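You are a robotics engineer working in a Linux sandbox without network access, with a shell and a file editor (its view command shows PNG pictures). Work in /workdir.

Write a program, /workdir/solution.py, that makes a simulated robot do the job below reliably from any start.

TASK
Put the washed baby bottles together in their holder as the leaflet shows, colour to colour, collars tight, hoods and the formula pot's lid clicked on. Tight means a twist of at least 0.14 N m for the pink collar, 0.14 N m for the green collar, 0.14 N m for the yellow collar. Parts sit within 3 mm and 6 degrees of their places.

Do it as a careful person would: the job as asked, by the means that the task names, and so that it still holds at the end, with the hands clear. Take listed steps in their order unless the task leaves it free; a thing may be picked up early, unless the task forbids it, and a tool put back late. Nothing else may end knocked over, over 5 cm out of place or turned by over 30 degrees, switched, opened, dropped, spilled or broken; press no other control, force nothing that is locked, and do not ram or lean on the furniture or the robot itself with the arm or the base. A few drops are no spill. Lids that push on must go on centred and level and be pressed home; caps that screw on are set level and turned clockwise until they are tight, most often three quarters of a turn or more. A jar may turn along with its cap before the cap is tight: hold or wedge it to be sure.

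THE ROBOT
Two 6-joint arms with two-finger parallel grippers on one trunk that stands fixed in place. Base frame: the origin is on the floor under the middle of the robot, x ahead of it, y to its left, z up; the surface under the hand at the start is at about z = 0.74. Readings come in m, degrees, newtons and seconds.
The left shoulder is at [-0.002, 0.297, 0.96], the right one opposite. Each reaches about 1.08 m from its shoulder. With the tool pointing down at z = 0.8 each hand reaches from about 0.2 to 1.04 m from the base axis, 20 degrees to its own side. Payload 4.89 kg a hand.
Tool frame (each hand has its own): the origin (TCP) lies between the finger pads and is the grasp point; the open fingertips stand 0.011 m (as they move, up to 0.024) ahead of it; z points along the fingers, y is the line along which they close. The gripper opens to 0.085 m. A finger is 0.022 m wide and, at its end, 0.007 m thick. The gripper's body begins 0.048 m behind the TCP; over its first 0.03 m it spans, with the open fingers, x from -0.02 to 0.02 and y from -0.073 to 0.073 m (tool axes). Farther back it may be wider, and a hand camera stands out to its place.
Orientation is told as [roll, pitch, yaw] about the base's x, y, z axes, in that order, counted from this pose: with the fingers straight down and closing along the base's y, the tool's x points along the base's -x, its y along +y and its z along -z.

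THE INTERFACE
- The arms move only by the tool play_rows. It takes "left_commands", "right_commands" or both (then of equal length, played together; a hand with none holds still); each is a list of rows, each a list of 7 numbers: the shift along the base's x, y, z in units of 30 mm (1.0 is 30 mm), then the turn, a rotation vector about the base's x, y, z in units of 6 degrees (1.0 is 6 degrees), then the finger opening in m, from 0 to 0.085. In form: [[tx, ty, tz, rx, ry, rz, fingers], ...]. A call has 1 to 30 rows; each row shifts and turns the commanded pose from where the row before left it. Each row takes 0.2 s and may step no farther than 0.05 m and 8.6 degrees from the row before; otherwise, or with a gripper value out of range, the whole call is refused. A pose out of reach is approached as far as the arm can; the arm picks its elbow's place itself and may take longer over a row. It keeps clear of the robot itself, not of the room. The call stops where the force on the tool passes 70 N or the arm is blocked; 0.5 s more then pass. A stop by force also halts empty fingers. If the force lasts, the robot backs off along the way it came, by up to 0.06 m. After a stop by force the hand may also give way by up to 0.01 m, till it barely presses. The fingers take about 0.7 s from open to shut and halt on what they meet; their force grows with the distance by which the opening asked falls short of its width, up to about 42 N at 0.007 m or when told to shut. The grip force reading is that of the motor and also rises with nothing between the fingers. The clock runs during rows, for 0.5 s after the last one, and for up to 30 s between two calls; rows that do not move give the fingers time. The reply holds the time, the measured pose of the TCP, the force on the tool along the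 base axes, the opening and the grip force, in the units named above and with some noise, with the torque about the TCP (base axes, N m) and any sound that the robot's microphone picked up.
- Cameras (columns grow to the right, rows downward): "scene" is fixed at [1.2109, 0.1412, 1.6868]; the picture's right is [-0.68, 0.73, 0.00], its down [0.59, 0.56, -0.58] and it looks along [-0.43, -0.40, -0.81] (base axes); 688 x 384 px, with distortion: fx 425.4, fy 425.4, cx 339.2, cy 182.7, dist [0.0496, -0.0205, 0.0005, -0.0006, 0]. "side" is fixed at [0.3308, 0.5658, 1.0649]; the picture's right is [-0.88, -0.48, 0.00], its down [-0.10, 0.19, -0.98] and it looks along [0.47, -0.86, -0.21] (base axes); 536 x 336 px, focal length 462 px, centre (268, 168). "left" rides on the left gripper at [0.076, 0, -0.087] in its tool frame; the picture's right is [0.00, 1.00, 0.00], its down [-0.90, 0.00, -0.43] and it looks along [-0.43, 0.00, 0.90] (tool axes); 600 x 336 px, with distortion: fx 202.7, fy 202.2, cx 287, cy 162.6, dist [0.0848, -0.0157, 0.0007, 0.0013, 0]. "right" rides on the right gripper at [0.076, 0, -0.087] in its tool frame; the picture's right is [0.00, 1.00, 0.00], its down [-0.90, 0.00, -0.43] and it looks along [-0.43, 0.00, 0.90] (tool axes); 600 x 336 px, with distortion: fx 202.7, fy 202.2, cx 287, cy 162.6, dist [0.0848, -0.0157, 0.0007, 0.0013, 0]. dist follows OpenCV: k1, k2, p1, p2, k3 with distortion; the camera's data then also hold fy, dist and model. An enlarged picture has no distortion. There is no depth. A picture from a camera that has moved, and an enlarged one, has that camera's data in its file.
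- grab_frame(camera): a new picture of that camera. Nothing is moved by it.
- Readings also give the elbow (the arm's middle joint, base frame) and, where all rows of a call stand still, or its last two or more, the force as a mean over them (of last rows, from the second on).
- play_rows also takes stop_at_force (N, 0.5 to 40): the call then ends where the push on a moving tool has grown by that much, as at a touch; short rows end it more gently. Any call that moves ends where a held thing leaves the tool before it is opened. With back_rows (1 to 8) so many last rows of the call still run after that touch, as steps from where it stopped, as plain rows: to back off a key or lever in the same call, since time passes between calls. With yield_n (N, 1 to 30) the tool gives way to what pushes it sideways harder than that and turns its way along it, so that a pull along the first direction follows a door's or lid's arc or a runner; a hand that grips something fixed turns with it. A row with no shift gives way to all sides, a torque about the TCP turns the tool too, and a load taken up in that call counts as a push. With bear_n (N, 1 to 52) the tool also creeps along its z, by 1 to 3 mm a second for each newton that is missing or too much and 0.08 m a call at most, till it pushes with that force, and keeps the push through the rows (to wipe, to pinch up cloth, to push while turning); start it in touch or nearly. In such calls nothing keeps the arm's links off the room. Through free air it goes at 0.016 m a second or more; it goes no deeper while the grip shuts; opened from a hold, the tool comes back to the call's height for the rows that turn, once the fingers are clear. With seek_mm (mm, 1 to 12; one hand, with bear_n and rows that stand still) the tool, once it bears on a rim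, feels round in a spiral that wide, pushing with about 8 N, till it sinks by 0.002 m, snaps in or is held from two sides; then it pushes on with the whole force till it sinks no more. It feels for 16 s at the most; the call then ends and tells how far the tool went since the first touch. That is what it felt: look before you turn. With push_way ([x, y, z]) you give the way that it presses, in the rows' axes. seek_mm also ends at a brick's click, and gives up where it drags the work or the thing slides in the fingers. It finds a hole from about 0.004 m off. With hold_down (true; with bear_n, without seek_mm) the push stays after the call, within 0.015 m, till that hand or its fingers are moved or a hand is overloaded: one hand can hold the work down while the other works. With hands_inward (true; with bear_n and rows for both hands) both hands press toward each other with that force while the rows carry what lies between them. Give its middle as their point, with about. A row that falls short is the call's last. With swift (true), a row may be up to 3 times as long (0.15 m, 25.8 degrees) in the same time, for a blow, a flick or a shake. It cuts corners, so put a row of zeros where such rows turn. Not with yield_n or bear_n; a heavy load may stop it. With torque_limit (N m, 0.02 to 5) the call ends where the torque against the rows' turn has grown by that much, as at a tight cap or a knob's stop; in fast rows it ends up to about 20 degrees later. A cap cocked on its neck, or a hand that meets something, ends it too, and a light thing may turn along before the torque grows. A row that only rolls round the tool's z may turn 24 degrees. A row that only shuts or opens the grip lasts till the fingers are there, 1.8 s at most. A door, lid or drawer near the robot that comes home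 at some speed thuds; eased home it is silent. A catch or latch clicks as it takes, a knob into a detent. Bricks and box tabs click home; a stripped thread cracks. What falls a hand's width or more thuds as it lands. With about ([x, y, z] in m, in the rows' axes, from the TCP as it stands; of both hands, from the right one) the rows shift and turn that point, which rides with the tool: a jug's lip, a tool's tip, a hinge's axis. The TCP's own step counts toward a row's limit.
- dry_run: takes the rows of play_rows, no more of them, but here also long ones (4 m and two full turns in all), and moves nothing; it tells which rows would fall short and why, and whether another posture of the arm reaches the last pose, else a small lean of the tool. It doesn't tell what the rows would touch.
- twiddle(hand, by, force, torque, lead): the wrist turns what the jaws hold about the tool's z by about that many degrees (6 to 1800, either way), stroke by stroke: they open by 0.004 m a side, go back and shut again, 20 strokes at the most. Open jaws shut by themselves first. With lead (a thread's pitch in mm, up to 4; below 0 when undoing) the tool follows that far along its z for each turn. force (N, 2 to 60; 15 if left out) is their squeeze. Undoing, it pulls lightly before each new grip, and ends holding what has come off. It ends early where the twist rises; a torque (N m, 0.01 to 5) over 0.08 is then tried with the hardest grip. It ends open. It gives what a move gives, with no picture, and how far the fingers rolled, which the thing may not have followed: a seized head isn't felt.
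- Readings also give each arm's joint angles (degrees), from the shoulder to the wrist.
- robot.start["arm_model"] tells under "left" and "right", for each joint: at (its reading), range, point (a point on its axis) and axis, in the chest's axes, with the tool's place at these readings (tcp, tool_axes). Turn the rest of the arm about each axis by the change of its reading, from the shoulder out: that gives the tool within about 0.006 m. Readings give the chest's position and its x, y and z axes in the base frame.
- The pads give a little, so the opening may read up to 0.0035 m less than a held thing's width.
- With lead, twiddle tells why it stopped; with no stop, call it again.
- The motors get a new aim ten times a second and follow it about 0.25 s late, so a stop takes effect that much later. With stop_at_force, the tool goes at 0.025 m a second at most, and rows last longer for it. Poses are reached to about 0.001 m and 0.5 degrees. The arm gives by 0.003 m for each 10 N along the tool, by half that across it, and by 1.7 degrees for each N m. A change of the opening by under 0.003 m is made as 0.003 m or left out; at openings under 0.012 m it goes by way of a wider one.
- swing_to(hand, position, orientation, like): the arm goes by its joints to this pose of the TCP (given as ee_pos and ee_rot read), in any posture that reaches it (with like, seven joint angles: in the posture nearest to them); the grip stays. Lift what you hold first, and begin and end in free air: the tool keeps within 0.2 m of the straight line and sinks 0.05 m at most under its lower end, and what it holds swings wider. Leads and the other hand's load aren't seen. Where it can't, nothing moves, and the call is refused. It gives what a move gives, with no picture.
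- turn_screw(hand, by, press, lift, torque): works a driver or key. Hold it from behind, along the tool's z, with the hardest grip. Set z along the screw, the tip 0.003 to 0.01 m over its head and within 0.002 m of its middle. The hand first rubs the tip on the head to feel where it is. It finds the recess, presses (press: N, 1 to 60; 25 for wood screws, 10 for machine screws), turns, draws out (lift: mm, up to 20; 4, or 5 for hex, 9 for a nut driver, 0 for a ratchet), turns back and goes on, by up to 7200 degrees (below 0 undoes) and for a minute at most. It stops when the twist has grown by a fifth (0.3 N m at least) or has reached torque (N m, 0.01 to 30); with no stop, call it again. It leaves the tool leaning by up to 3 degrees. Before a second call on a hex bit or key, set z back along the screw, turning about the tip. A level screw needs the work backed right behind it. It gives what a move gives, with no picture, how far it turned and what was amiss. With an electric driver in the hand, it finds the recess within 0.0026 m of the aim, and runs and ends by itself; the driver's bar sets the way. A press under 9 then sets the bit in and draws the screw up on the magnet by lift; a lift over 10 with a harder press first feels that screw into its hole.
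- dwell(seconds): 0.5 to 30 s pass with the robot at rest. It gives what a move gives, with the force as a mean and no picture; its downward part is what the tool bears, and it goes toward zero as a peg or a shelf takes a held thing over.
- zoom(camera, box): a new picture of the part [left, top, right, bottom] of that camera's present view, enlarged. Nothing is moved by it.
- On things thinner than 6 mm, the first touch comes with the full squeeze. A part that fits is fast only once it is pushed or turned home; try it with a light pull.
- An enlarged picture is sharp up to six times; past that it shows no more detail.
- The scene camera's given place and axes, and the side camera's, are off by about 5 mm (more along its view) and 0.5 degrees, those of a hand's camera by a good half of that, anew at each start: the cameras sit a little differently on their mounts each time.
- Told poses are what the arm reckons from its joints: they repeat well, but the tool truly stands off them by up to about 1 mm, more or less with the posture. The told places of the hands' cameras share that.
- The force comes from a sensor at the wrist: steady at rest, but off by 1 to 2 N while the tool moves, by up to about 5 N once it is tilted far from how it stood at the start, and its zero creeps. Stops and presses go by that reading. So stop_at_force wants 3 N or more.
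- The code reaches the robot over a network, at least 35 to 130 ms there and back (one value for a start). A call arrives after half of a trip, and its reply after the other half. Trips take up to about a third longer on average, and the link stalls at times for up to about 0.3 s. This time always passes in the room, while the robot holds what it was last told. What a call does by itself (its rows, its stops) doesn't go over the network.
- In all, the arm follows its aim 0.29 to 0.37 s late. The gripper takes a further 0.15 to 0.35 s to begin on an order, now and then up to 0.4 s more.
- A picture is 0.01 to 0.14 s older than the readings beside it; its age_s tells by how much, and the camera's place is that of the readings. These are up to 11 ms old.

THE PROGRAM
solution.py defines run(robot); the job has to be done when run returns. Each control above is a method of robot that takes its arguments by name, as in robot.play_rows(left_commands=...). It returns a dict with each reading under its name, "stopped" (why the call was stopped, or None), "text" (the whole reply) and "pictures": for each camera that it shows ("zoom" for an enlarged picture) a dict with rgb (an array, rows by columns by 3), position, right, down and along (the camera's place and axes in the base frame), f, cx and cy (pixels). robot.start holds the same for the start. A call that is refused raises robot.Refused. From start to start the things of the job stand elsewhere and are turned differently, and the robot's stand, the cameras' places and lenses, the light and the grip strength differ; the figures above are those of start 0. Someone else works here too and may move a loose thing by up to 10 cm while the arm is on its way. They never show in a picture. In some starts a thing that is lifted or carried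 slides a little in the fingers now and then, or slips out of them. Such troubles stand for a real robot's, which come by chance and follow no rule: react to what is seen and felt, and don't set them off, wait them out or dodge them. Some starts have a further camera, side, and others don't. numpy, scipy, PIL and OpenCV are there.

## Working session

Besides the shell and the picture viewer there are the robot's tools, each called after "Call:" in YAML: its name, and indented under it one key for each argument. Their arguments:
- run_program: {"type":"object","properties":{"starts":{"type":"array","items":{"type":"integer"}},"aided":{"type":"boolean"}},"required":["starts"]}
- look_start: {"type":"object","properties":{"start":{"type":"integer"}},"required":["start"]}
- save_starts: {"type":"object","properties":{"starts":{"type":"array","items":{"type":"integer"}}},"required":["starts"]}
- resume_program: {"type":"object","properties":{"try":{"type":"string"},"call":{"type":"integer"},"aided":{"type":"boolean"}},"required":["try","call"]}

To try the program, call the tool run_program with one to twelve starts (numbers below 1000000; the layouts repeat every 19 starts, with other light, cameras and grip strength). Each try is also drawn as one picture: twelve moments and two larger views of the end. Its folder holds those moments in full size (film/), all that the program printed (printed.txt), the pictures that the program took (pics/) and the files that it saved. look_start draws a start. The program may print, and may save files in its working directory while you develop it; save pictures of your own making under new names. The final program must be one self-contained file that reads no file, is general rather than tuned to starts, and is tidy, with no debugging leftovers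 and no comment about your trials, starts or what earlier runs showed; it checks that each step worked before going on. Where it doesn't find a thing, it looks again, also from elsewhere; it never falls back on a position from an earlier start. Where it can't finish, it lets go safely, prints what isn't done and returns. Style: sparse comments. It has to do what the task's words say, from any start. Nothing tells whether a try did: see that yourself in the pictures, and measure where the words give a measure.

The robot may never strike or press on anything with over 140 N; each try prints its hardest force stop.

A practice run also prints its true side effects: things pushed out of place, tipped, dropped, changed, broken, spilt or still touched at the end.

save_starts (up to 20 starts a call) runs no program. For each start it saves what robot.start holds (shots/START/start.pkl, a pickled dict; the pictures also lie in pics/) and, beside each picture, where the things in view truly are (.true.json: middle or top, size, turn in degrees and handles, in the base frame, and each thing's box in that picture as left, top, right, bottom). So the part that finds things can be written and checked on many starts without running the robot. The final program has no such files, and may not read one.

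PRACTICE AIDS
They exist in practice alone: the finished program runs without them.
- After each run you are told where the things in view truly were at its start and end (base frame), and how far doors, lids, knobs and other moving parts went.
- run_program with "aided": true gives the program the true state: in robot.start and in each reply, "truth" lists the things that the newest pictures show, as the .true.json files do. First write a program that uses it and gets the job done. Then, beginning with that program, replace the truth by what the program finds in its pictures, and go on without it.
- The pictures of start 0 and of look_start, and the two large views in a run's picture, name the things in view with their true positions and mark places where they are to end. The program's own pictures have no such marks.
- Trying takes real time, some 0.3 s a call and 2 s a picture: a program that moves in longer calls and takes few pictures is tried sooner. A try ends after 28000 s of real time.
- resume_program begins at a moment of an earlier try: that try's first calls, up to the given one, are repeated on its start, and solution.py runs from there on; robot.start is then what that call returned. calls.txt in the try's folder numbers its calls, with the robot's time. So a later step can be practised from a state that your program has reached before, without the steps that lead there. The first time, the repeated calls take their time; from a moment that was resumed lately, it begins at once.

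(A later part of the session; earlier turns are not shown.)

Call:
run_program:
  starts: [26,64,102,121]
  aided: true

```text
start 26: the program ran to its end; ended at 1687 s after 878 calls; force stops 0; side effects: none; picture: runs/065_start26/film.png
truly, at the start (base frame, m): pink baby bottle middle [0.636, -0.482, 0.795], turned -94.0 degrees; vent tube middle [1.078, 0.076, 0.751], turned 179.0 degrees; teat middle [0.628, -0.04, 0.759], turned 126.0 degrees; green baby bottle middle [0.882, 0.162, 0.795], turned -20.0 degrees; vent tube middle [0.925, 0.065, 0.751], turned 152.0 degrees; teat middle [0.697, -0.024, 0.759], turned 38.0 degrees; yellow baby bottle middle [0.795, -0.082, 0.795], turned -43.0 degrees; vent tube middle [0.824, 0.079, 0.751], turned -24.0 degrees; teat middle [0.936, -0.358, 0.759], turned 88.0 degrees; formula pot middle [0.672, -0.298, 0.771], turned 24.0 degrees; pink collar middle [0.631, 0.122, 0.75], turned -122.0 degrees; pink hood middle [1.008, -0.209, 0.763], turned 70.0 degrees; green collar middle [0.852, -0.389, 0.75], turned 102.0 degrees; green hood middle [1.002, -0.061, 0.763], turned -120.0 degrees; yellow collar middle [0.763, -0.492, 0.75], turned 71.0 degrees; yellow hood middle [0.714, 0.181, 0.763], turned 142.0 degrees
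truly, at the end (base frame, m): pink baby bottle middle [0.904, -0.037, 0.801], turned -30.0 degrees; vent tube middle [0.903, -0.197, 0.822], turned 48.0 degrees; teat middle [0.904, -0.037, 0.878], turned 139.0 degrees; green baby bottle middle [0.903, -0.117, 0.801], turned -122.0 degrees; vent tube middle [0.904, -0.117, 0.822], turned 84.0 degrees; teat middle [0.904, -0.117, 0.878], turned -59.0 degrees; yellow baby bottle middle [0.903, -0.197, 0.801], turned -144.0 degrees; vent tube middle [0.904, -0.037, 0.822], turned 68.0 degrees; teat middle [0.903, -0.196, 0.878], turned -6.0 degrees; formula pot middle [0.903, -0.277, 0.777], turned 25.0 degrees; pink collar middle [0.904, -0.037, 0.855], turned -44.0 degrees; pink hood middle [0.904, -0.037, 0.88], turned 80.0 degrees; green collar middle [0.903, -0.117, 0.855], turned -82.0 degrees; green hood middle [0.903, -0.117, 0.88], turned -118.0 degrees; yellow collar middle [0.903, -0.197, 0.855], turned -151.0 degrees; yellow hood middle [0.903, -0.197, 0.88], turned 122.0 degrees
At the pink well: the fingers did not close on the part.
The bottles and the pot are put together.

start 64: the program ran to its end; ended at 1620 s after 857 calls; force stops 0; side effects: none; picture: runs/065_start64/film.png
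truly, at the start (base frame, m): pink baby bottle middle [0.636, -0.482, 0.795], turned -94.0 degrees; vent tube middle [1.078, 0.076, 0.751], turned 179.0 degrees; teat middle [0.628, -0.04, 0.759], turned 126.0 degrees; green baby bottle middle [0.882, 0.162, 0.795], turned -20.0 degrees; vent tube middle [0.925, 0.065, 0.751], turned 152.0 degrees; teat middle [0.697, -0.023, 0.759], turned 38.0 degrees; yellow baby bottle middle [0.795, -0.082, 0.795], turned -43.0 degrees; vent tube middle [0.824, 0.079, 0.751], turned -24.0 degrees; teat middle [0.936, -0.357, 0.759], turned 88.0 degrees; formula pot middle [0.672, -0.297, 0.771], turned 24.0 degrees; pink collar middle [0.631, 0.122, 0.75], turned -122.0 degrees; pink hood middle [1.008, -0.208, 0.763], turned 70.0 degrees; green collar middle [0.853, -0.389, 0.75], turned 102.0 degrees; green hood middle [1.002, -0.061, 0.763], turned -120.0 degrees; yellow collar middle [0.763, -0.491, 0.75], turned 71.0 degrees; yellow hood middle [0.714, 0.181, 0.763], turned 142.0 degrees
truly, at the end (base frame, m): pink baby bottle middle [0.905, -0.035, 0.801], turned 82.0 degrees; vent tube middle [0.904, -0.196, 0.822], turned 94.0 degrees; teat middle [0.904, -0.116, 0.878], turned 8.0 degrees; green baby bottle middle [0.904, -0.115, 0.801], turned -139.0 degrees; vent tube middle [0.904, -0.116, 0.822], turned 62.0 degrees; teat middle [0.904, -0.035, 0.878], turned 158.0 degrees; yellow baby bottle middle [0.903, -0.196, 0.801], turned -119.0 degrees; vent tube middle [0.904, -0.035, 0.822], turned -173.0 degrees; teat middle [0.904, -0.197, 0.878], turned 11.0 degrees; formula pot middle [0.903, -0.275, 0.777], turned -107.0 degrees; pink collar middle [0.905, -0.035, 0.855], turned -69.0 degrees; pink hood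 middle [0.904, -0.035, 0.88], turned 80.0 degrees; green collar middle [0.904, -0.115, 0.855], turned -109.0 degrees; green hood middle [0.904, -0.115, 0.88], turned -120.0 degrees; yellow collar middle [0.903, -0.196, 0.855], turned -117.0 degrees; yellow hood middle [0.903, -0.196, 0.88], turned 113.0 degrees
The bottles and the pot are put together.

start 102: the program ran to its end; ended at 1662 s after 928 calls; force stops 0; side effects: none; picture: runs/065_start102/film.png
truly, at the start (base frame, m): pink baby bottle middle [0.636, -0.482, 0.795], turned -94.0 degrees; vent tube middle [1.078, 0.076, 0.751], turned 179.0 degrees; teat middle [0.628, -0.04, 0.759], turned 126.0 degrees; green baby bottle middle [0.882, 0.162, 0.795], turned -20.0 degrees; vent tube middle [0.925, 0.065, 0.751], turned 152.0 degrees; teat middle [0.697, -0.023, 0.759], turned 38.0 degrees; yellow baby bottle middle [0.795, -0.082, 0.795], turned -43.0 degrees; vent tube middle [0.824, 0.079, 0.751], turned -24.0 degrees; teat middle [0.936, -0.357, 0.759], turned 88.0 degrees; formula pot middle [0.672, -0.297, 0.771], turned 24.0 degrees; pink collar middle [0.631, 0.122, 0.75], turned -122.0 degrees; pink hood middle [1.008, -0.208, 0.763], turned 70.0 degrees; green collar middle [0.853, -0.389, 0.75], turned 102.0 degrees; green hood middle [1.002, -0.061, 0.763], turned -120.0 degrees; yellow collar middle [0.763, -0.491, 0.75], turned 71.0 degrees; yellow hood middle [0.714, 0.181, 0.763], turned 142.0 degrees
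truly, at the end (base frame, m): pink baby bottle middle [0.904, -0.037, 0.801], turned -59.0 degrees; vent tube middle [0.903, -0.196, 0.822], turned 31.0 degrees; teat middle [0.905, -0.036, 0.878], turned 122.0 degrees; green baby bottle middle [0.904, -0.116, 0.801], turned 152.0 degrees; vent tube middle [0.904, -0.116, 0.822], turned -3.0 degrees; teat middle [0.904, -0.115, 0.878], turned -147.0 degrees; yellow baby bottle middle [0.903, -0.197, 0.801], turned -162.0 degrees; vent tube middle [0.904, -0.036, 0.822], turned 54.0 degrees; teat middle [0.903, -0.196, 0.878], turned 6.0 degrees; formula pot middle [0.902, -0.278, 0.777], turned 24.0 degrees; pink collar middle [0.904, -0.037, 0.855], turned 122.0 degrees; pink hood middle [0.904, -0.037, 0.88], turned 80.0 degrees; green collar middle [0.904, -0.116, 0.855], turned -176.0 degrees; green hood middle [0.904, -0.116, 0.88], turned -120.0 degrees; yellow collar middle [0.903, -0.197, 0.855], turned -159.0 degrees; yellow hood middle [0.903, -0.197, 0.88], turned 122.0 degrees
The bottles and the pot are put together.

start 121: the program ran to its end; ended at 1579 s after 837 calls; force stops 0; side effects: none; picture: runs/065_start121/film.png
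truly, at the start (base frame, m): pink baby bottle middle [0.636, -0.482, 0.795], turned -94.0 degrees; vent tube middle [1.078, 0.076, 0.751], turned 179.0 degrees; teat middle [0.628, -0.04, 0.759], turned 126.0 degrees; green baby bottle middle [0.882, 0.162, 0.795], turned -20.0 degrees; vent tube middle [0.925, 0.065, 0.751], turned 152.0 degrees; teat middle [0.697, -0.024, 0.759], turned 38.0 degrees; yellow baby bottle middle [0.795, -0.082, 0.795], turned -43.0 degrees; vent tube middle [0.824, 0.079, 0.751], turned -24.0 degrees; teat middle [0.936, -0.358, 0.759], turned 88.0 degrees; formula pot middle [0.672, -0.298, 0.771], turned 24.0 degrees; pink collar middle [0.631, 0.122, 0.75], turned -122.0 degrees; pink hood middle [1.008, -0.209, 0.763], turned 70.0 degrees; green collar middle [0.852, -0.389, 0.75], turned 102.0 degrees; green hood middle [1.002, -0.061, 0.763], turned -120.0 degrees; yellow collar middle [0.763, -0.492, 0.75], turned 71.0 degrees; yellow hood middle [0.714, 0.181, 0.763], turned 142.0 degrees
truly, at the end (base frame, m): pink baby bottle middle [0.905, -0.035, 0.801], turned -141.0 degrees; vent tube middle [0.904, -0.195, 0.822], turned 55.0 degrees; teat middle [0.904, -0.115, 0.878], turned 26.0 degrees; green baby bottle middle [0.904, -0.115, 0.801], turned -120.0 degrees; vent tube middle [0.904, -0.115, 0.822], turned 80.0 degrees; teat middle [0.905, -0.034, 0.878], turned -46.0 degrees; yellow baby bottle middle [0.904, -0.195, 0.801], turned -146.0 degrees; vent tube middle [0.905, -0.034, 0.822], turned -29.0 degrees; teat middle [0.904, -0.194, 0.878], turned -38.0 degrees; formula pot middle [0.904, -0.275, 0.777], turned 24.0 degrees; pink collar middle [0.905, -0.035, 0.855], turned 112.0 degrees; pink hood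 middle [0.905, -0.035, 0.88], turned 80.0 degrees; green collar middle [0.904, -0.115, 0.855], turned -89.0 degrees; green hood middle [0.904, -0.115, 0.88], turned -127.0 degrees; yellow collar middle [0.904, -0.195, 0.855], turned -70.0 degrees; yellow hood middle [0.904, -0.195, 0.88], turned 122.0 degrees
At the green well: the part is not where it was.
At the yellow well: the part is not where it was.
The bottles and the pot are put together.
```

```bash
cd /workdir && grep -h "drift" runs/065_*/log.txt | cut -c1-120; grep -B6 -A3 TROUBLE runs/065_start121/log.txt | cut -c1-190; grep -B6 TROUBLE runs/065_start26/log.txt | cut -c1-190; rm -rf src_065; cp -r src src_065; python fin.py; cp solution.py final_066.py; wc solution.py
```

```text
358/v53   drift [0.215 1.1 0.000] err [2.5, -1.3, -4.0] tilt 0/0
623/v57   drift [-0.393 -0.425 0.000] err [1.0, -0.2, -4.0] tilt 0/0
731/v63   drift [-0.400 0.409 0.000] err [3.3, -2.3, -4.0] tilt 0/0
365/v56   drift [0.436 0.351 0.000] err [-1.7, -0.1, -4.0] tilt 0/0
461/v60   drift [0.121 -0.534 0.000] err [-1.4, -0.8, -4.0] tilt 0/0
637/v96   drift [0.424 -0.485 0.000] err [0.6, 0.3, -4.0] tilt 0/0
389/v60   drift [0.828 0.481 0.000] err [-0.2, -0.8, -4.0] tilt 0/0
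610/v64   drift [0.262 -0.095 0.000] err [-0.6, -0.3, -4.0] tilt 0/0
692/v70   drift [0.438 -0.028 0.000] err [-0.7, 0.9, -4.0] tilt 0/0
352/v52   drift [0.190 -0.492 0.000] err [-0.8, -1.3, -4.0] tilt 0/0
569/v66   drift [0.175 -0.419 0.000] err [-0.9, 0.0, -4.0] tilt 0/0
667/v72   drift [-0.130 0.840 0.000] err [-0.6, -0.8, -4.0] tilt 0/0
0/v-1 spot [0.905 -0.155] 0.8354
9/v3 holder right [0.906 -0.156] 0.9957 [0.001 0.002 -0.003] [0.002 0.005 -0.008]
23/v10 TROUBLE green () the part is not where it was
29/v12   track 0.999 [-0.216 -0.013]
32/v13 take right hood green [0.986 -0.112 0.763] 0.9185 err [0.0, -0.7, 0.0] tilt 0/0 open 0.068 slant 15 False 
37/v13   width 0.048 23.6
--
525/v61   confirm collar 0.4255 [0.087 1.7] err [-1.0, 0.2, 0.0] tilt 0/0
528/v62 take right collar yellow [0.762 -0.491 0.750] 0.8772 err [-1.0, 1.1, 0.0] tilt 0/0 open 0.068 slant -25 False 
533/v62   width 0.0475 24
535/v62   short of aim [1.4 0.504 7.32]
537/v63   in hand 0.5357 0.0475 23.7 0.5045 [-1.21 1.93 7.92] prior err [-0.4, 0.8, -12.1] tilt 0/1 fit err [-1.7, 2.8, -4.1] tilt 0/1
539/v63   set down [0.660 -0.160 0.750] 0.01445
543/v64 TROUBLE yellow ('collar',) the part is not where it was
549/v66   track 0.9984 [-0.361 -0.432]
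549/v66   confirm collar 0.2046 [-3.77 1.78] err [241.8, -30.4, 61.0] tilt 0/2
549/v66   confirm teat 0.534 [0.347 0.101] err [-0.1, -1.1, 0.0] tilt 0/0
343/v49   lowered 0.01059
345/v49   flange -0.001309 2 [-0.400 0.300 0.000]
348/v50   track 0.9843 [0.128 0.041]
348/v50   confirm teat 0.5155 [-0.114 0.271] err [-1.1, -0.2, -0.0] tilt 0/0
351/v51 take right collar pink [0.630 0.123 0.750] 0.8048 err [-1.0, 0.7, 0.0] tilt 0/0 open 0.068 slant 15 True 
356/v51   width 0 22.2
356/v51 TROUBLE pink ('collar',) the fingers did not close on the part
unused ['_', '__init__', 'run']
undefined []
1892 lines; long: []
 1892 12021 98572 solution.py
```

Call:
run_program:
  starts: [136,137,138,139,140,141,142,143,144,145,146,147]

```text
start 136: the program ran to its end; ended at 1247 s after 651 calls; force stops 0; side effects: none; picture: runs/066_start136/film.png
truly, at the start (base frame, m): pink baby bottle middle [0.747, -0.424, 0.795], turned -162.0 degrees; vent tube middle [0.681, 0.171, 0.759], turned -54.0 degrees; teat middle [0.637, -0.123, 0.759], turned -98.0 degrees; green baby bottle middle [0.709, 0.059, 0.795], turned -38.0 degrees; vent tube middle [0.908, 0.077, 0.751], turned 0.0 degrees; teat middle [0.851, -0.153, 0.759], turned -92.0 degrees; yellow baby bottle middle [0.463, 0.069, 0.795], turned 14.0 degrees; vent tube middle [0.508, -0.138, 0.751], turned 53.0 degrees; teat middle [0.643, -0.5, 0.759], turned 164.0 degrees; formula pot middle [0.722, -0.541, 0.771], turned 15.0 degrees; pink collar middle [0.859, -0.218, 0.75], turned -97.0 degrees; pink hood middle [0.848, -0.441, 0.763], turned 39.0 degrees; green collar middle [0.532, -0.43, 0.75], turned -1.0 degrees; green hood middle [0.659, -0.272, 0.763], turned -72.0 degrees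; yellow collar middle [0.602, -0.352, 0.75], turned 122.0 degrees; yellow hood middle [0.554, 0.049, 0.763], turned 59.0 degrees
truly, at the end (base frame, m): pink baby bottle middle [0.756, -0.086, 0.801], turned 101.0 degrees; vent tube middle [0.756, -0.167, 0.822], turned 130.0 degrees; teat middle [0.756, -0.085, 0.878], turned 141.0 degrees; green baby bottle middle [0.756, -0.166, 0.801], turned -147.0 degrees; vent tube middle [0.756, -0.246, 0.822], turned 101.0 degrees; teat middle [0.756, -0.167, 0.878], turned 175.0 degrees; yellow baby bottle middle [0.756, -0.246, 0.801], turned -142.0 degrees; vent tube middle [0.756, -0.086, 0.822], turned -61.0 degrees; teat middle [0.756, -0.246, 0.878], turned 61.0 degrees; formula pot middle [0.756, -0.327, 0.777], turned 35.0 degrees; pink collar middle [0.756, -0.086, 0.855], turned 79.0 degrees; pink hood middle [0.756, -0.086, 0.88], turned 69.0 degrees; green collar middle [0.756, -0.166, 0.855], turned 60.0 degrees; green hood middle [0.756, -0.166, 0.88], turned -82.0 degrees; yellow collar middle [0.756, -0.246, 0.855], turned -175.0 degrees; yellow hood middle [0.756, -0.246, 0.88], turned 29.0 degrees
At the pink well: the part is not where it was.
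The bottles and the pot are put together.

start 137: the program ran to its end; ended at 1261 s after 642 calls; force stops 0; side effects: none; picture: runs/066_start137/film.png
truly, at the start (base frame, m): pink baby bottle middle [0.706, -0.232, 0.795], turned -171.0 degrees; vent tube middle [0.381, 0.253, 0.751], turned 57.0 degrees; teat middle [0.711, 0.221, 0.759], turned -133.0 degrees; green baby bottle middle [0.631, 0.066, 0.795], turned -26.0 degrees; vent tube middle [0.389, -0.089, 0.751], turned 100.0 degrees; teat middle [0.422, -0.227, 0.759], turned -15.0 degrees; yellow baby bottle middle [0.717, -0.11, 0.795], turned 99.0 degrees; vent tube middle [0.568, 0.212, 0.76], turned -16.0 degrees; teat middle [0.551, -0.517, 0.759], turned -83.0 degrees; formula pot middle [0.803, -0.445, 0.771], turned -165.0 degrees; pink collar middle [0.359, 0.077, 0.75], turned 150.0 degrees; pink hood middle [0.457, -0.447, 0.763], turned 53.0 degrees; green collar middle [0.646, -0.443, 0.75], turned -55.0 degrees; green hood middle [0.5, -0.215, 0.763], turned 156.0 degrees; yellow collar middle [0.549, 0.108, 0.75], turned 79.0 degrees; yellow hood middle [0.453, 0.114, 0.763], turned 57.0 degrees
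truly, at the end (base frame, m): pink baby bottle middle [0.606, -0.037, 0.801], turned 84.0 degrees; vent tube middle [0.606, -0.116, 0.822], turned -12.0 degrees; teat middle [0.606, -0.116, 0.878], turned 114.0 degrees; green baby bottle middle [0.606, -0.117, 0.801], turned -142.0 degrees; vent tube middle [0.606, -0.036, 0.822], turned -23.0 degrees; teat middle [0.606, -0.036, 0.878], turned -133.0 degrees; yellow baby bottle middle [0.605, -0.197, 0.801], turned -30.0 degrees; vent tube middle [0.605, -0.197, 0.822], turned -137.0 degrees; teat middle [0.605, -0.196, 0.878], turned -161.0 degrees; formula pot middle [0.604, -0.277, 0.777], turned 65.0 degrees; pink collar middle [0.606, -0.037, 0.855], turned 15.0 degrees; pink hood middle [0.606, -0.037, 0.88], turned 94.0 degrees; green collar middle [0.606, -0.117, 0.855], turned -119.0 degrees; green hood middle [0.606, -0.117, 0.88], turned 156.0 degrees; yellow collar middle [0.605, -0.197, 0.855], turned -99.0 degrees; yellow hood middle [0.605, -0.197, 0.88], turned 28.0 degrees
The bottles and the pot are put together.

start 138: the program ran to its end; ended at 1151 s after 633 calls; force stops 0; side effects: none; picture: runs/066_start138/film.png
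truly, at the start (base frame, m): pink baby bottle middle [0.756, -0.204, 0.795], turned 180.0 degrees; vent tube middle [0.514, 0.239, 0.751], turned -20.0 degrees; teat middle [0.535, -0.3, 0.759], turned -163.0 degrees; green baby bottle middle [0.561, 0.08, 0.795], turned -20.0 degrees; vent tube middle [0.586, 0.202, 0.751], turned -36.0 degrees; teat middle [0.384, -0.018, 0.759], turned 154.0 degrees; yellow baby bottle middle [0.756, -0.091, 0.795], turned -134.0 degrees; vent tube middle [0.531, -0.011, 0.751], turned 15.0 degrees; teat middle [0.543, -0.225, 0.759], turned -3.0 degrees; formula pot middle [0.725, -0.473, 0.771], turned -162.0 degrees; pink collar middle [0.429, 0.163, 0.75], turned 55.0 degrees; pink hood middle [0.622, -0.512, 0.763], turned -3.0 degrees; green collar middle [0.594, -0.409, 0.75], turned -123.0 degrees; green hood middle [0.442, -0.164, 0.763], turned 38.0 degrees; yellow collar middle [0.711, -0.366, 0.75], turned 103.0 degrees; yellow hood middle [0.672, 0.156, 0.763], turned 156.0 degrees
truly, at the end (base frame, m): pink baby bottle middle [0.657, -0.034, 0.801], turned 78.0 degrees; vent tube middle [0.656, -0.115, 0.822], turned -144.0 degrees; teat middle [0.657, -0.034, 0.878], turned 99.0 degrees; green baby bottle middle [0.656, -0.114, 0.801], turned -119.0 degrees; vent tube middle [0.655, -0.194, 0.822], turned -129.0 degrees; teat middle [0.657, -0.115, 0.878], turned 22.0 degrees; yellow baby bottle middle [0.655, -0.195, 0.801], turned 103.0 degrees; vent tube middle [0.657, -0.035, 0.822], turned -82.0 degrees; teat middle [0.655, -0.194, 0.878], turned -125.0 degrees; formula pot middle [0.655, -0.275, 0.777], turned -152.0 degrees; pink collar middle [0.657, -0.034, 0.855], turned -16.0 degrees; pink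 hood middle [0.657, -0.034, 0.88], turned 47.0 degrees; green collar middle [0.656, -0.114, 0.855], turned 168.0 degrees; green hood middle [0.656, -0.114, 0.88], turned 38.0 degrees; yellow collar middle [0.655, -0.195, 0.855], turned 160.0 degrees; yellow hood middle [0.655, -0.195, 0.88], turned 126.0 degrees
The bottles and the pot are put together.

start 139: the program ran to its end; ended at 1223 s after 644 calls; force stops 0; side effects: none; picture: runs/066_start139/film.png
truly, at the start (base frame, m): pink baby bottle middle [0.747, -0.288, 0.795], turned 14.0 degrees; vent tube middle [0.517, -0.104, 0.751], turned 127.0 degrees; teat middle [0.373, 0.106, 0.759], turned -17.0 degrees; green baby bottle middle [0.654, 0.05, 0.795], turned -112.0 degrees; vent tube middle [0.546, 0.019, 0.751], turned 141.0 degrees; teat middle [0.49, -0.33, 0.759], turned 65.0 degrees; yellow baby bottle middle [0.787, -0.092, 0.795], turned 116.0 degrees; vent tube middle [0.47, 0.052, 0.751], turned -4.0 degrees; teat middle [0.479, -0.403, 0.759], turned -41.0 degrees; formula pot middle [0.661, -0.57, 0.771], turned -155.0 degrees; pink collar middle [0.599, 0.132, 0.75], turned -22.0 degrees; pink hood middle [0.591, -0.438, 0.763], turned -174.0 degrees; green collar middle [0.75, -0.557, 0.75], turned 108.0 degrees; green hood middle [0.557, -0.194, 0.763], turned 131.0 degrees; yellow collar middle [0.758, -0.215, 0.75], turned -10.0 degrees; yellow hood middle [0.416, -0.07, 0.763], turned -52.0 degrees
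truly, at the end (base frame, m): pink baby bottle middle [0.656, -0.087, 0.801], turned -81.0 degrees; vent tube middle [0.655, -0.246, 0.822], turned 102.0 degrees; teat middle [0.655, -0.086, 0.878], turned -168.0 degrees; green baby bottle middle [0.656, -0.166, 0.801], turned 82.0 degrees; vent tube middle [0.655, -0.087, 0.822], turned -17.0 degrees; teat middle [0.655, -0.246, 0.878], turned -44.0 degrees; yellow baby bottle middle [0.655, -0.247, 0.801], turned -5.0 degrees; vent tube middle [0.656, -0.167, 0.822], turned -124.0 degrees; teat middle [0.656, -0.167, 0.878], turned -155.0 degrees; formula pot middle [0.654, -0.328, 0.777], turned -134.0 degrees; pink collar middle [0.656, -0.087, 0.855], turned 73.0 degrees; pink hood middle [0.656, -0.087, 0.88], turned -144.0 degrees; green collar middle [0.656, -0.166, 0.855], turned 33.0 degrees; green hood middle [0.656, -0.166, 0.88], turned 141.0 degrees; yellow collar middle [0.655, -0.247, 0.855], turned 38.0 degrees; yellow hood middle [0.655, -0.247, 0.88], turned -72.0 degrees
The bottles and the pot are put together.

start 140: the program ran to its end; ended at 1549 s after 794 calls; force stops 0; side effects: none; picture: runs/066_start140/film.png
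truly, at the start (base frame, m): pink baby bottle middle [0.636, -0.482, 0.795], turned -94.0 degrees; vent tube middle [1.078, 0.076, 0.751], turned 179.0 degrees; teat middle [0.628, -0.04, 0.759], turned 126.0 degrees; green baby bottle middle [0.882, 0.162, 0.795], turned -20.0 degrees; vent tube middle [0.925, 0.065, 0.751], turned 152.0 degrees; teat middle [0.697, -0.023, 0.759], turned 38.0 degrees; yellow baby bottle middle [0.795, -0.082, 0.795], turned -43.0 degrees; vent tube middle [0.824, 0.079, 0.751], turned -24.0 degrees; teat middle [0.936, -0.357, 0.759], turned 88.0 degrees; formula pot middle [0.672, -0.297, 0.771], turned 24.0 degrees; pink collar middle [0.631, 0.122, 0.75], turned -122.0 degrees; pink hood middle [1.008, -0.208, 0.763], turned 70.0 degrees; green collar middle [0.853, -0.389, 0.75], turned 102.0 degrees; green hood middle [1.002, -0.061, 0.763], turned -120.0 degrees; yellow collar middle [0.763, -0.491, 0.75], turned 71.0 degrees; yellow hood middle [0.714, 0.181, 0.763], turned 142.0 degrees
truly, at the end (base frame, m): pink baby bottle middle [0.901, -0.035, 0.801], turned -164.0 degrees; vent tube middle [0.9, -0.195, 0.822], turned 80.0 degrees; teat middle [0.902, -0.114, 0.878], turned 26.0 degrees; green baby bottle middle [0.901, -0.115, 0.801], turned -117.0 degrees; vent tube middle [0.902, -0.114, 0.822], turned 86.0 degrees; teat middle [0.901, -0.035, 0.878], turned -67.0 degrees; yellow baby bottle middle [0.9, -0.196, 0.801], turned -130.0 degrees; vent tube middle [0.901, -0.035, 0.822], turned -47.0 degrees; teat middle [0.9, -0.195, 0.878], turned 27.0 degrees; formula pot middle [0.9, -0.275, 0.777], turned 25.0 degrees; pink collar middle [0.901, -0.035, 0.855], turned 145.0 degrees; pink hood middle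 [0.901, -0.035, 0.88], turned 80.0 degrees; green collar middle [0.901, -0.115, 0.855], turned 125.0 degrees; green hood middle [0.901, -0.115, 0.88], turned -119.0 degrees; yellow collar middle [0.9, -0.196, 0.855], turned -136.0 degrees; yellow hood middle [0.9, -0.196, 0.88], turned 122.0 degrees
The bottles and the pot are put together.

start 141: the program ran to its end; ended at 2265 s after 1160 calls; force stops 0; side effects: none; picture: runs/066_start141/film.png
truly, at the start (base frame, m): pink baby bottle middle [0.617, -0.274, 0.795], turned 156.0 degrees; vent tube middle [0.536, 0.15, 0.751], turned -91.0 degrees; teat middle [0.799, 0.082, 0.759], turned 149.0 degrees; green baby bottle middle [0.644, 0.071, 0.795], turned 153.0 degrees; vent tube middle [0.975, 0.121, 0.751], turned 44.0 degrees; teat middle [0.72, 0.121, 0.759], turned 166.0 degrees; yellow baby bottle middle [0.495, -0.008, 0.795], turned -72.0 degrees; vent tube middle [0.718, 0.212, 0.751], turned 130.0 degrees; teat middle [0.473, -0.412, 0.759], turned -63.0 degrees; formula pot middle [0.531, -0.329, 0.771], turned -138.0 degrees; pink collar middle [0.657, -0.061, 0.75], turned -108.0 degrees; pink hood middle [0.694, -0.427, 0.763], turned 127.0 degrees; green collar middle [0.939, -0.492, 0.75], turned 147.0 degrees; green hood middle [0.642, -0.174, 0.763], turned -153.0 degrees; yellow collar middle [0.85, -0.17, 0.75], turned 53.0 degrees; yellow hood middle [0.48, 0.082, 0.763], turned 79.0 degrees
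truly, at the end (base frame, m): pink baby bottle middle [0.757, -0.035, 0.801], turned 17.0 degrees; vent tube middle [0.757, -0.035, 0.822], turned 46.0 degrees; teat middle [0.756, -0.115, 0.878], turned 30.0 degrees; green baby bottle middle [0.756, -0.115, 0.801], turned 101.0 degrees; vent tube middle [0.967, 0.187, 0.753], turned -122.0 degrees; teat middle [0.757, -0.035, 0.878], turned -4.0 degrees; yellow baby bottle middle [0.755, -0.196, 0.801], turned -92.0 degrees; vent tube middle [0.756, -0.115, 0.822], turned 94.0 degrees; teat middle [0.473, -0.412, 0.759], turned -63.0 degrees; formula pot middle [0.756, -0.276, 0.777], turned -125.0 degrees; pink collar middle [0.757, -0.035, 0.855], turned 64.0 degrees; pink hood middle [0.757, -0.035, 0.88], turned 162.0 degrees; green collar middle [0.756, -0.115, 0.855], turned -85.0 degrees; green hood middle [0.756, -0.115, 0.88], turned -153.0 degrees; yellow collar middle [0.85, -0.17, 0.75], turned 53.0 degrees; yellow hood middle [0.48, 0.082, 0.763], turned 79.0 degrees
At the green well: the part slipped out of the fingers.
At the yellow well: the fingers did not close on the part.
At the yellow well: the part slipped out of the fingers.
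At the yellow well: the fingers did not close on the part.
At the yellow well: the fingers did not close on the part.
At the yellow well: the fingers did not close on the part.
At the yellow well: there is no way to get at the part.
At the yellow well: the part slipped out of the fingers.
At the yellow well: the part is not where it was.
At the yellow well: the part is nowhere to be seen.
At the yellow well: the part is nowhere to be seen.
At the yellow well: the part is nowhere to be seen.
At the yellow well: the part is nowhere to be seen.
At the yellow well: the part is nowhere to be seen.
At the yellow well: the part is nowhere to be seen.
At the yellow well: the part is nowhere to be seen.
Not done: tube in the yellow well, teat in the yellow well, collar in the yellow well, hood in the yellow well.

start 142: the program ran to its end; ended at 1269 s after 673 calls; force stops 0; side effects: none; picture: runs/066_start142/film.png
truly, at the start (base frame, m): pink baby bottle middle [0.812, -0.505, 0.795], turned 60.0 degrees; vent tube middle [0.475, 0.001, 0.751], turned -156.0 degrees; teat middle [0.501, -0.158, 0.759], turned 99.0 degrees; green baby bottle middle [0.623, 0.175, 0.795], turned -14.0 degrees; vent tube middle [0.537, 0.087, 0.751], turned -1.0 degrees; teat middle [0.578, -0.071, 0.759], turned -166.0 degrees; yellow baby bottle middle [0.763, -0.135, 0.795], turned -122.0 degrees; vent tube middle [0.778, -0.046, 0.751], turned -81.0 degrees; teat middle [0.574, -0.416, 0.759], turned -113.0 degrees; formula pot middle [0.673, -0.374, 0.771], turned 105.0 degrees; pink collar middle [0.42, -0.121, 0.75], turned 107.0 degrees; pink hood middle [0.434, -0.467, 0.763], turned -47.0 degrees; green collar middle [0.504, -0.312, 0.75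], turned 109.0 degrees; green hood middle [0.46, -0.222, 0.763], turned -104.0 degrees; yellow collar middle [0.562, -0.234, 0.75], turned 32.0 degrees; yellow hood middle [0.374, 0.154, 0.763], turned -57.0 degrees
truly, at the end (base frame, m): pink baby bottle middle [0.658, -0.038, 0.801], turned -9.0 degrees; vent tube middle [0.657, -0.118, 0.822], turned 44.0 degrees; teat middle [0.658, -0.037, 0.878], turned -10.0 degrees; green baby bottle middle [0.656, -0.117, 0.801], turned -142.0 degrees; vent tube middle [0.658, -0.038, 0.822], turned -94.0 degrees; teat middle [0.657, -0.118, 0.878], turned 78.0 degrees; yellow baby bottle middle [0.655, -0.197, 0.801], turned 106.0 degrees; vent tube middle [0.656, -0.198, 0.822], turned 100.0 degrees; teat middle [0.656, -0.197, 0.878], turned 136.0 degrees; formula pot middle [0.655, -0.278, 0.777], turned 116.0 degrees; pink collar middle [0.658, -0.038, 0.855], turned 7.0 degrees; pink hood middle [0.658, -0.038, 0.88], turned 4.0 degrees; green collar middle [0.656, -0.117, 0.855], turned -9.0 degrees; green hood middle [0.656, -0.117, 0.88], turned -105.0 degrees; yellow collar middle [0.655, -0.197, 0.855], turned 60.0 degrees; yellow hood middle [0.655, -0.197, 0.88], turned -97.0 degrees
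At the pink well: the part slipped out of the fingers.
The bottles and the pot are put together.

start 143: the program ran to its end; ended at 6677 s after 2986 calls; force stops 0; side effects: none; picture: runs/066_start143/film.png
truly, at the start (base frame, m): pink baby bottle middle [0.527, -0.159, 0.795], turned 54.0 degrees; vent tube middle [0.692, -0.042, 0.751], turned 174.0 degrees; teat middle [0.634, 0.0, 0.759], turned -68.0 degrees; green baby bottle middle [0.777, -0.127, 0.795], turned -73.0 degrees; vent tube middle [0.538, 0.126, 0.76], turned 5.0 degrees; teat middle [0.783, -0.262, 0.759], turned -178.0 degrees; yellow baby bottle middle [0.558, -0.037, 0.795], turned -121.0 degrees; vent tube middle [0.75, 0.105, 0.751], turned -129.0 degrees; teat middle [0.478, -0.539, 0.759], turned 159.0 degrees; formula pot middle [0.636, -0.475, 0.771], turned -107.0 degrees; pink collar middle [0.54, -0.256, 0.75], turned -135.0 degrees; pink hood middle [0.6, -0.591, 0.763], turned 12.0 degrees; green collar middle [0.51, -0.377, 0.75], turned 12.0 degrees; green hood middle [0.788, -0.382, 0.763], turned 96.0 degrees; yellow collar middle [0.674, -0.558, 0.75], turned 153.0 degrees; yellow hood middle [0.411, -0.069, 0.763], turned 3.0 degrees
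truly, at the end (base frame, m): pink baby bottle middle [0.653, -0.134, 0.801], turned -50.0 degrees; vent tube middle [0.654, -0.294, 0.822], turned -121.0 degrees; teat middle [0.652, -0.133, 0.878], turned 171.0 degrees; green baby bottle middle [0.653, -0.214, 0.801], turned 176.0 degrees; vent tube middle [0.652, -0.134, 0.822], turned -90.0 degrees; teat middle [0.654, -0.294, 0.878], turned 179.0 degrees; yellow baby bottle middle [0.654, -0.294, 0.801], turned -151.0 degrees; vent tube middle [0.653, -0.214, 0.822], turned 45.0 degrees; teat middle [0.654, -0.214, 0.878], turned 95.0 degrees; formula pot middle [0.654, -0.376, 0.777], turned -98.0 degrees; pink collar middle [0.653, -0.134, 0.855], turned 43.0 degrees; pink hood middle [0.653, -0.134, 0.88], turned 51.0 degrees; green collar middle [0.653, -0.214, 0.855], turned 40.0 degrees; green hood middle [0.653, -0.214, 0.88], turned 76.0 degrees; yellow collar middle [0.657, -0.368, 0.818], turned 150.0 degrees; yellow hood middle [0.411, -0.069, 0.763], turned 3.0 degrees
At the pink well: the part stands too high.
At the pink well: the fingers did not close on the part.
At the yellow well: the part slipped out of the fingers.
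At the yellow well: the part is nowhere to be seen.
At the yellow well: the part is nowhere to be seen.
At the yellow well: the part is nowhere to be seen.
At the yellow well: the part is nowhere to be seen.
At the yellow well: the part is nowhere to be seen.
At the yellow well: the part is nowhere to be seen.
At the yellow well: the part is nowhere to be seen.
At the yellow well: the part is nowhere to be seen.
At the yellow well: the part is nowhere to be seen.
At the yellow well: the part is nowhere to be seen.
At the yellow well: the part is nowhere to be seen.
At the yellow well: there is no way to get at the part.
At the yellow well: there is no way to get at the part.
At the yellow well: the part is not where it was.
At the yellow well: there is no way to get at the part.
At the purple well: the part stands too high.
At the purple well: the part is nowhere to be seen.
At the purple well: the part is nowhere to be seen.
At the purple well: the part is nowhere to be seen.
At the purple well: the part is nowhere to be seen.
At the purple well: the part is nowhere to be seen.
At the purple well: the part is nowhere to be seen.
At the purple well: the part is nowhere to be seen.
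At the purple well: the part is nowhere to be seen.
At the purple well: the part is nowhere to be seen.
At the purple well: the part is nowhere to be seen.
At the purple well: the part is nowhere to be seen.
At the purple well: the part is nowhere to be seen.
At the purple well: the part is nowhere to be seen.
At the purple well: the part is nowhere to be seen.
At the purple well: the part is nowhere to be seen.
Not done: collar in the yellow well, hood in the yellow well, pot in the purple well, lid in the purple well.

start 144: the program ran to its end; ended at 1413 s after 737 calls; force stops 0; side effects: none; picture: runs/066_start144/film.png
truly, at the start (base frame, m): pink baby bottle middle [0.75, -0.47, 0.795], turned 134.0 degrees; vent tube middle [0.644, 0.226, 0.751], turned -2.0 degrees; teat middle [0.793, 0.081, 0.759], turned -13.0 degrees; green baby bottle middle [0.619, 0.115, 0.795], turned 12.0 degrees; vent tube middle [0.711, 0.029, 0.751], turned 10.0 degrees; teat middle [0.907, -0.105, 0.759], turned 158.0 degrees; yellow baby bottle middle [0.624, -0.062, 0.795], turned -170.0 degrees; vent tube middle [0.883, 0.155, 0.751], turned 169.0 degrees; teat middle [0.673, -0.556, 0.759], turned 35.0 degrees; formula pot middle [0.894, -0.304, 0.771], turned 9.0 degrees; pink collar middle [0.704, -0.116, 0.75], turned 166.0 degrees; pink hood middle [0.539, -0.185, 0.763], turned 150.0 degrees; green collar middle [0.652, -0.456, 0.75], turned -1.0 degrees; green hood middle [0.598, -0.337, 0.763], turned -179.0 degrees; yellow collar middle [0.886, -0.398, 0.75], turned -171.0 degrees; yellow hood middle [0.626, 0.015, 0.763], turned -14.0 degrees
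truly, at the end (base frame, m): pink baby bottle middle [0.804, -0.038, 0.801], turned 56.0 degrees; vent tube middle [0.804, -0.038, 0.822], turned -92.0 degrees; teat middle [0.804, -0.038, 0.878], turned -132.0 degrees; green baby bottle middle [0.803, -0.118, 0.801], turned -107.0 degrees; vent tube middle [0.804, -0.198, 0.822], turned 24.0 degrees; teat middle [0.803, -0.117, 0.878], turned 58.0 degrees; yellow baby bottle middle [0.803, -0.199, 0.801], turned 86.0 degrees; vent tube middle [0.804, -0.118, 0.822], turned 114.0 degrees; teat middle [0.803, -0.198, 0.878], turned -26.0 degrees; formula pot middle [0.803, -0.279, 0.777], turned -91.0 degrees; pink collar middle [0.804, -0.038, 0.855], turned -14.0 degrees; pink hood middle [0.804, -0.038, 0.88], turned 159.0 degrees; green collar middle [0.803, -0.118, 0.855], turned 122.0 degrees; green hood middle [0.803, -0.118, 0.88], turned -169.0 degrees; yellow collar middle [0.803, -0.199, 0.855], turned -36.0 degrees; yellow hood middle [0.803, -0.199, 0.88], turned -34.0 degrees
At the green well: the fingers did not close on the part.
The bottles and the pot are put together.

start 145: the program ran to its end; ended at 1477 s after 743 calls; force stops 0; side effects: none; picture: runs/066_start145/film.png
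truly, at the start (base frame, m): pink baby bottle middle [0.601, -0.484, 0.795], turned -135.0 degrees; vent tube middle [0.774, -0.095, 0.751], turned -58.0 degrees; teat middle [0.547, -0.291, 0.759], turned -10.0 degrees; green baby bottle middle [0.56, -0.117, 0.795], turned -121.0 degrees; vent tube middle [0.77, 0.229, 0.751], turned -68.0 degrees; teat middle [0.536, -0.025, 0.759], turned 123.0 degrees; yellow baby bottle middle [0.657, 0.097, 0.795], turned 78.0 degrees; vent tube middle [0.492, -0.124, 0.751], turned -17.0 degrees; teat middle [0.844, -0.424, 0.759], turned -38.0 degrees; formula pot middle [0.735, -0.525, 0.771], turned 77.0 degrees; pink collar middle [0.353, 0.072, 0.75], turned 3.0 degrees; pink hood middle [0.707, -0.435, 0.763], turned 94.0 degrees; green collar middle [0.577, -0.367, 0.75], turned 76.0 degrees; green hood middle [0.577, 0.142, 0.763], turned 126.0 degrees; yellow collar middle [0.498, -0.372, 0.75], turned -159.0 degrees; yellow hood middle [0.434, -0.042, 0.763], turned -50.0 degrees
truly, at the end (base frame, m): pink baby bottle middle [0.658, -0.033, 0.801], turned 125.0 degrees; vent tube middle [0.656, -0.113, 0.822], turned 121.0 degrees; teat middle [0.657, -0.033, 0.878], turned -137.0 degrees; green baby bottle middle [0.657, -0.113, 0.801], turned 97.0 degrees; vent tube middle [0.656, -0.193, 0.822], turned 131.0 degrees; teat middle [0.656, -0.113, 0.878], turned -28.0 degrees; yellow baby bottle middle [0.655, -0.193, 0.801], turned -61.0 degrees; vent tube middle [0.658, -0.033, 0.822], turned -130.0 degrees; teat middle [0.656, -0.193, 0.878], turned -137.0 degrees; formula pot middle [0.654, -0.274, 0.777], turned 97.0 degrees; pink collar middle [0.658, -0.033, 0.855], turned 116.0 degrees; pink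 hood middle [0.658, -0.033, 0.88], turned 123.0 degrees; green collar middle [0.657, -0.113, 0.855], turned -107.0 degrees; green hood middle [0.657, -0.113, 0.88], turned 95.0 degrees; yellow collar middle [0.655, -0.193, 0.855], turned 74.0 degrees; yellow hood middle [0.655, -0.193, 0.88], turned -70.0 degrees
At the yellow well: the vent tube is not in its bottle.
The bottles and the pot are put together.

start 146: the program ran to its end; ended at 1292 s after 661 calls; force stops 0; side effects: none; picture: runs/066_start146/film.png
truly, at the start (base frame, m): pink baby bottle middle [0.665, -0.226, 0.795], turned 89.0 degrees; vent tube middle [0.854, -0.132, 0.751], turned 51.0 degrees; teat middle [0.628, 0.083, 0.759], turned 164.0 degrees; green baby bottle middle [0.447, 0.122, 0.795], turned 100.0 degrees; vent tube middle [0.652, -0.024, 0.751], turned 173.0 degrees; teat middle [0.542, -0.487, 0.759], turned 151.0 degrees; yellow baby bottle middle [0.869, -0.236, 0.795], turned 175.0 degrees; vent tube middle [0.751, 0.161, 0.751], turned 34.0 degrees; teat middle [0.54, -0.42, 0.759], turned 67.0 degrees; formula pot middle [0.984, -0.464, 0.771], turned -109.0 degrees; pink collar middle [0.575, 0.157, 0.75], turned -172.0 degrees; pink hood middle [0.557, -0.227, 0.763], turned 104.0 degrees; green collar middle [0.705, -0.397, 0.75], turned 141.0 degrees; green hood middle [0.669, -0.107, 0.763], turned -158.0 degrees; yellow collar middle [0.862, -0.366, 0.75], turned 128.0 degrees; yellow hood middle [0.656, 0.215, 0.763], turned 0.0 degrees
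truly, at the end (base frame, m): pink baby bottle middle [0.757, -0.035, 0.801], turned -28.0 degrees; vent tube middle [0.756, -0.114, 0.822], turned 63.0 degrees; teat middle [0.756, -0.035, 0.878], turned 27.0 degrees; green baby bottle middle [0.756, -0.114, 0.801], turned -73.0 degrees; vent tube middle [0.756, -0.035, 0.822], turned 26.0 degrees; teat middle [0.755, -0.194, 0.878], turned 74.0 degrees; yellow baby bottle middle [0.755, -0.194, 0.801], turned 62.0 degrees; vent tube middle [0.755, -0.194, 0.822], turned -22.0 degrees; teat middle [0.756, -0.114, 0.878], turned -47.0 degrees; formula pot middle [0.754, -0.275, 0.777], turned -90.0 degrees; pink collar middle [0.757, -0.035, 0.855], turned 41.0 degrees; pink hood middle [0.757, -0.035, 0.88], turned 113.0 degrees; green collar middle [0.756, -0.114, 0.855], turned 38.0 degrees; green hood middle [0.756, -0.114, 0.88], turned -138.0 degrees; yellow collar middle [0.755, -0.194, 0.855], turned 176.0 degrees; yellow hood middle [0.755, -0.194, 0.88], turned -30.0 degrees
The bottles and the pot are put together.

start 147: the program ran to its end; ended at 1305 s after 667 calls; force stops 0; side effects: none; picture: runs/066_start147/film.png
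truly, at the start (base frame, m): pink baby bottle middle [0.872, -0.54, 0.795], turned 37.0 degrees; vent tube middle [0.454, -0.138, 0.751], turned -148.0 degrees; teat middle [0.461, 0.101, 0.759], turned 121.0 degrees; green baby bottle middle [0.709, 0.06, 0.795], turned -70.0 degrees; vent tube middle [0.595, -0.1, 0.751], turned -97.0 degrees; teat middle [0.601, -0.263, 0.759], turned 147.0 degrees; yellow baby bottle middle [0.519, -0.232, 0.795], turned -149.0 degrees; vent tube middle [0.807, -0.14, 0.751], turned 80.0 degrees; teat middle [0.617, -0.642, 0.759], turned -48.0 degrees; formula pot middle [0.668, -0.532, 0.771], turned 113.0 degrees; pink collar middle [0.686, -0.035, 0.75], turned -147.0 degrees; pink hood middle [0.826, -0.255, 0.763], turned -47.0 degrees; green collar middle [0.426, -0.562, 0.75], turned 164.0 degrees; green hood middle [0.826, -0.354, 0.763], turned 61.0 degrees; yellow collar middle [0.511, -0.466, 0.75], turned 75.0 degrees; yellow hood middle [0.596, 0.046, 0.763], turned -15.0 degrees
truly, at the end (base frame, m): pink baby bottle middle [0.704, -0.135, 0.801], turned -60.0 degrees; vent tube middle [0.704, -0.136, 0.822], turned 55.0 degrees; teat middle [0.704, -0.136, 0.878], turned -34.0 degrees; green baby bottle middle [0.704, -0.215, 0.801], turned -167.0 degrees; vent tube middle [0.704, -0.216, 0.822], turned 152.0 degrees; teat middle [0.705, -0.216, 0.878], turned 67.0 degrees; yellow baby bottle middle [0.703, -0.295, 0.801], turned 85.0 degrees; vent tube middle [0.703, -0.295, 0.822], turned 114.0 degrees; teat middle [0.703, -0.295, 0.878], turned -122.0 degrees; formula pot middle [0.704, -0.376, 0.777], turned -17.0 degrees; pink collar middle [0.704, -0.135, 0.855], turned 104.0 degrees; pink hood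 middle [0.704, -0.135, 0.88], turned -37.0 degrees; green collar middle [0.704, -0.215, 0.855], turned -75.0 degrees; green hood middle [0.704, -0.215, 0.88], turned 72.0 degrees; yellow collar middle [0.703, -0.295, 0.855], turned 150.0 degrees; yellow hood middle [0.703, -0.295, 0.88], turned -44.0 degrees
At the pink well: the part is not where it was.
The bottles and the pot are put together.
```

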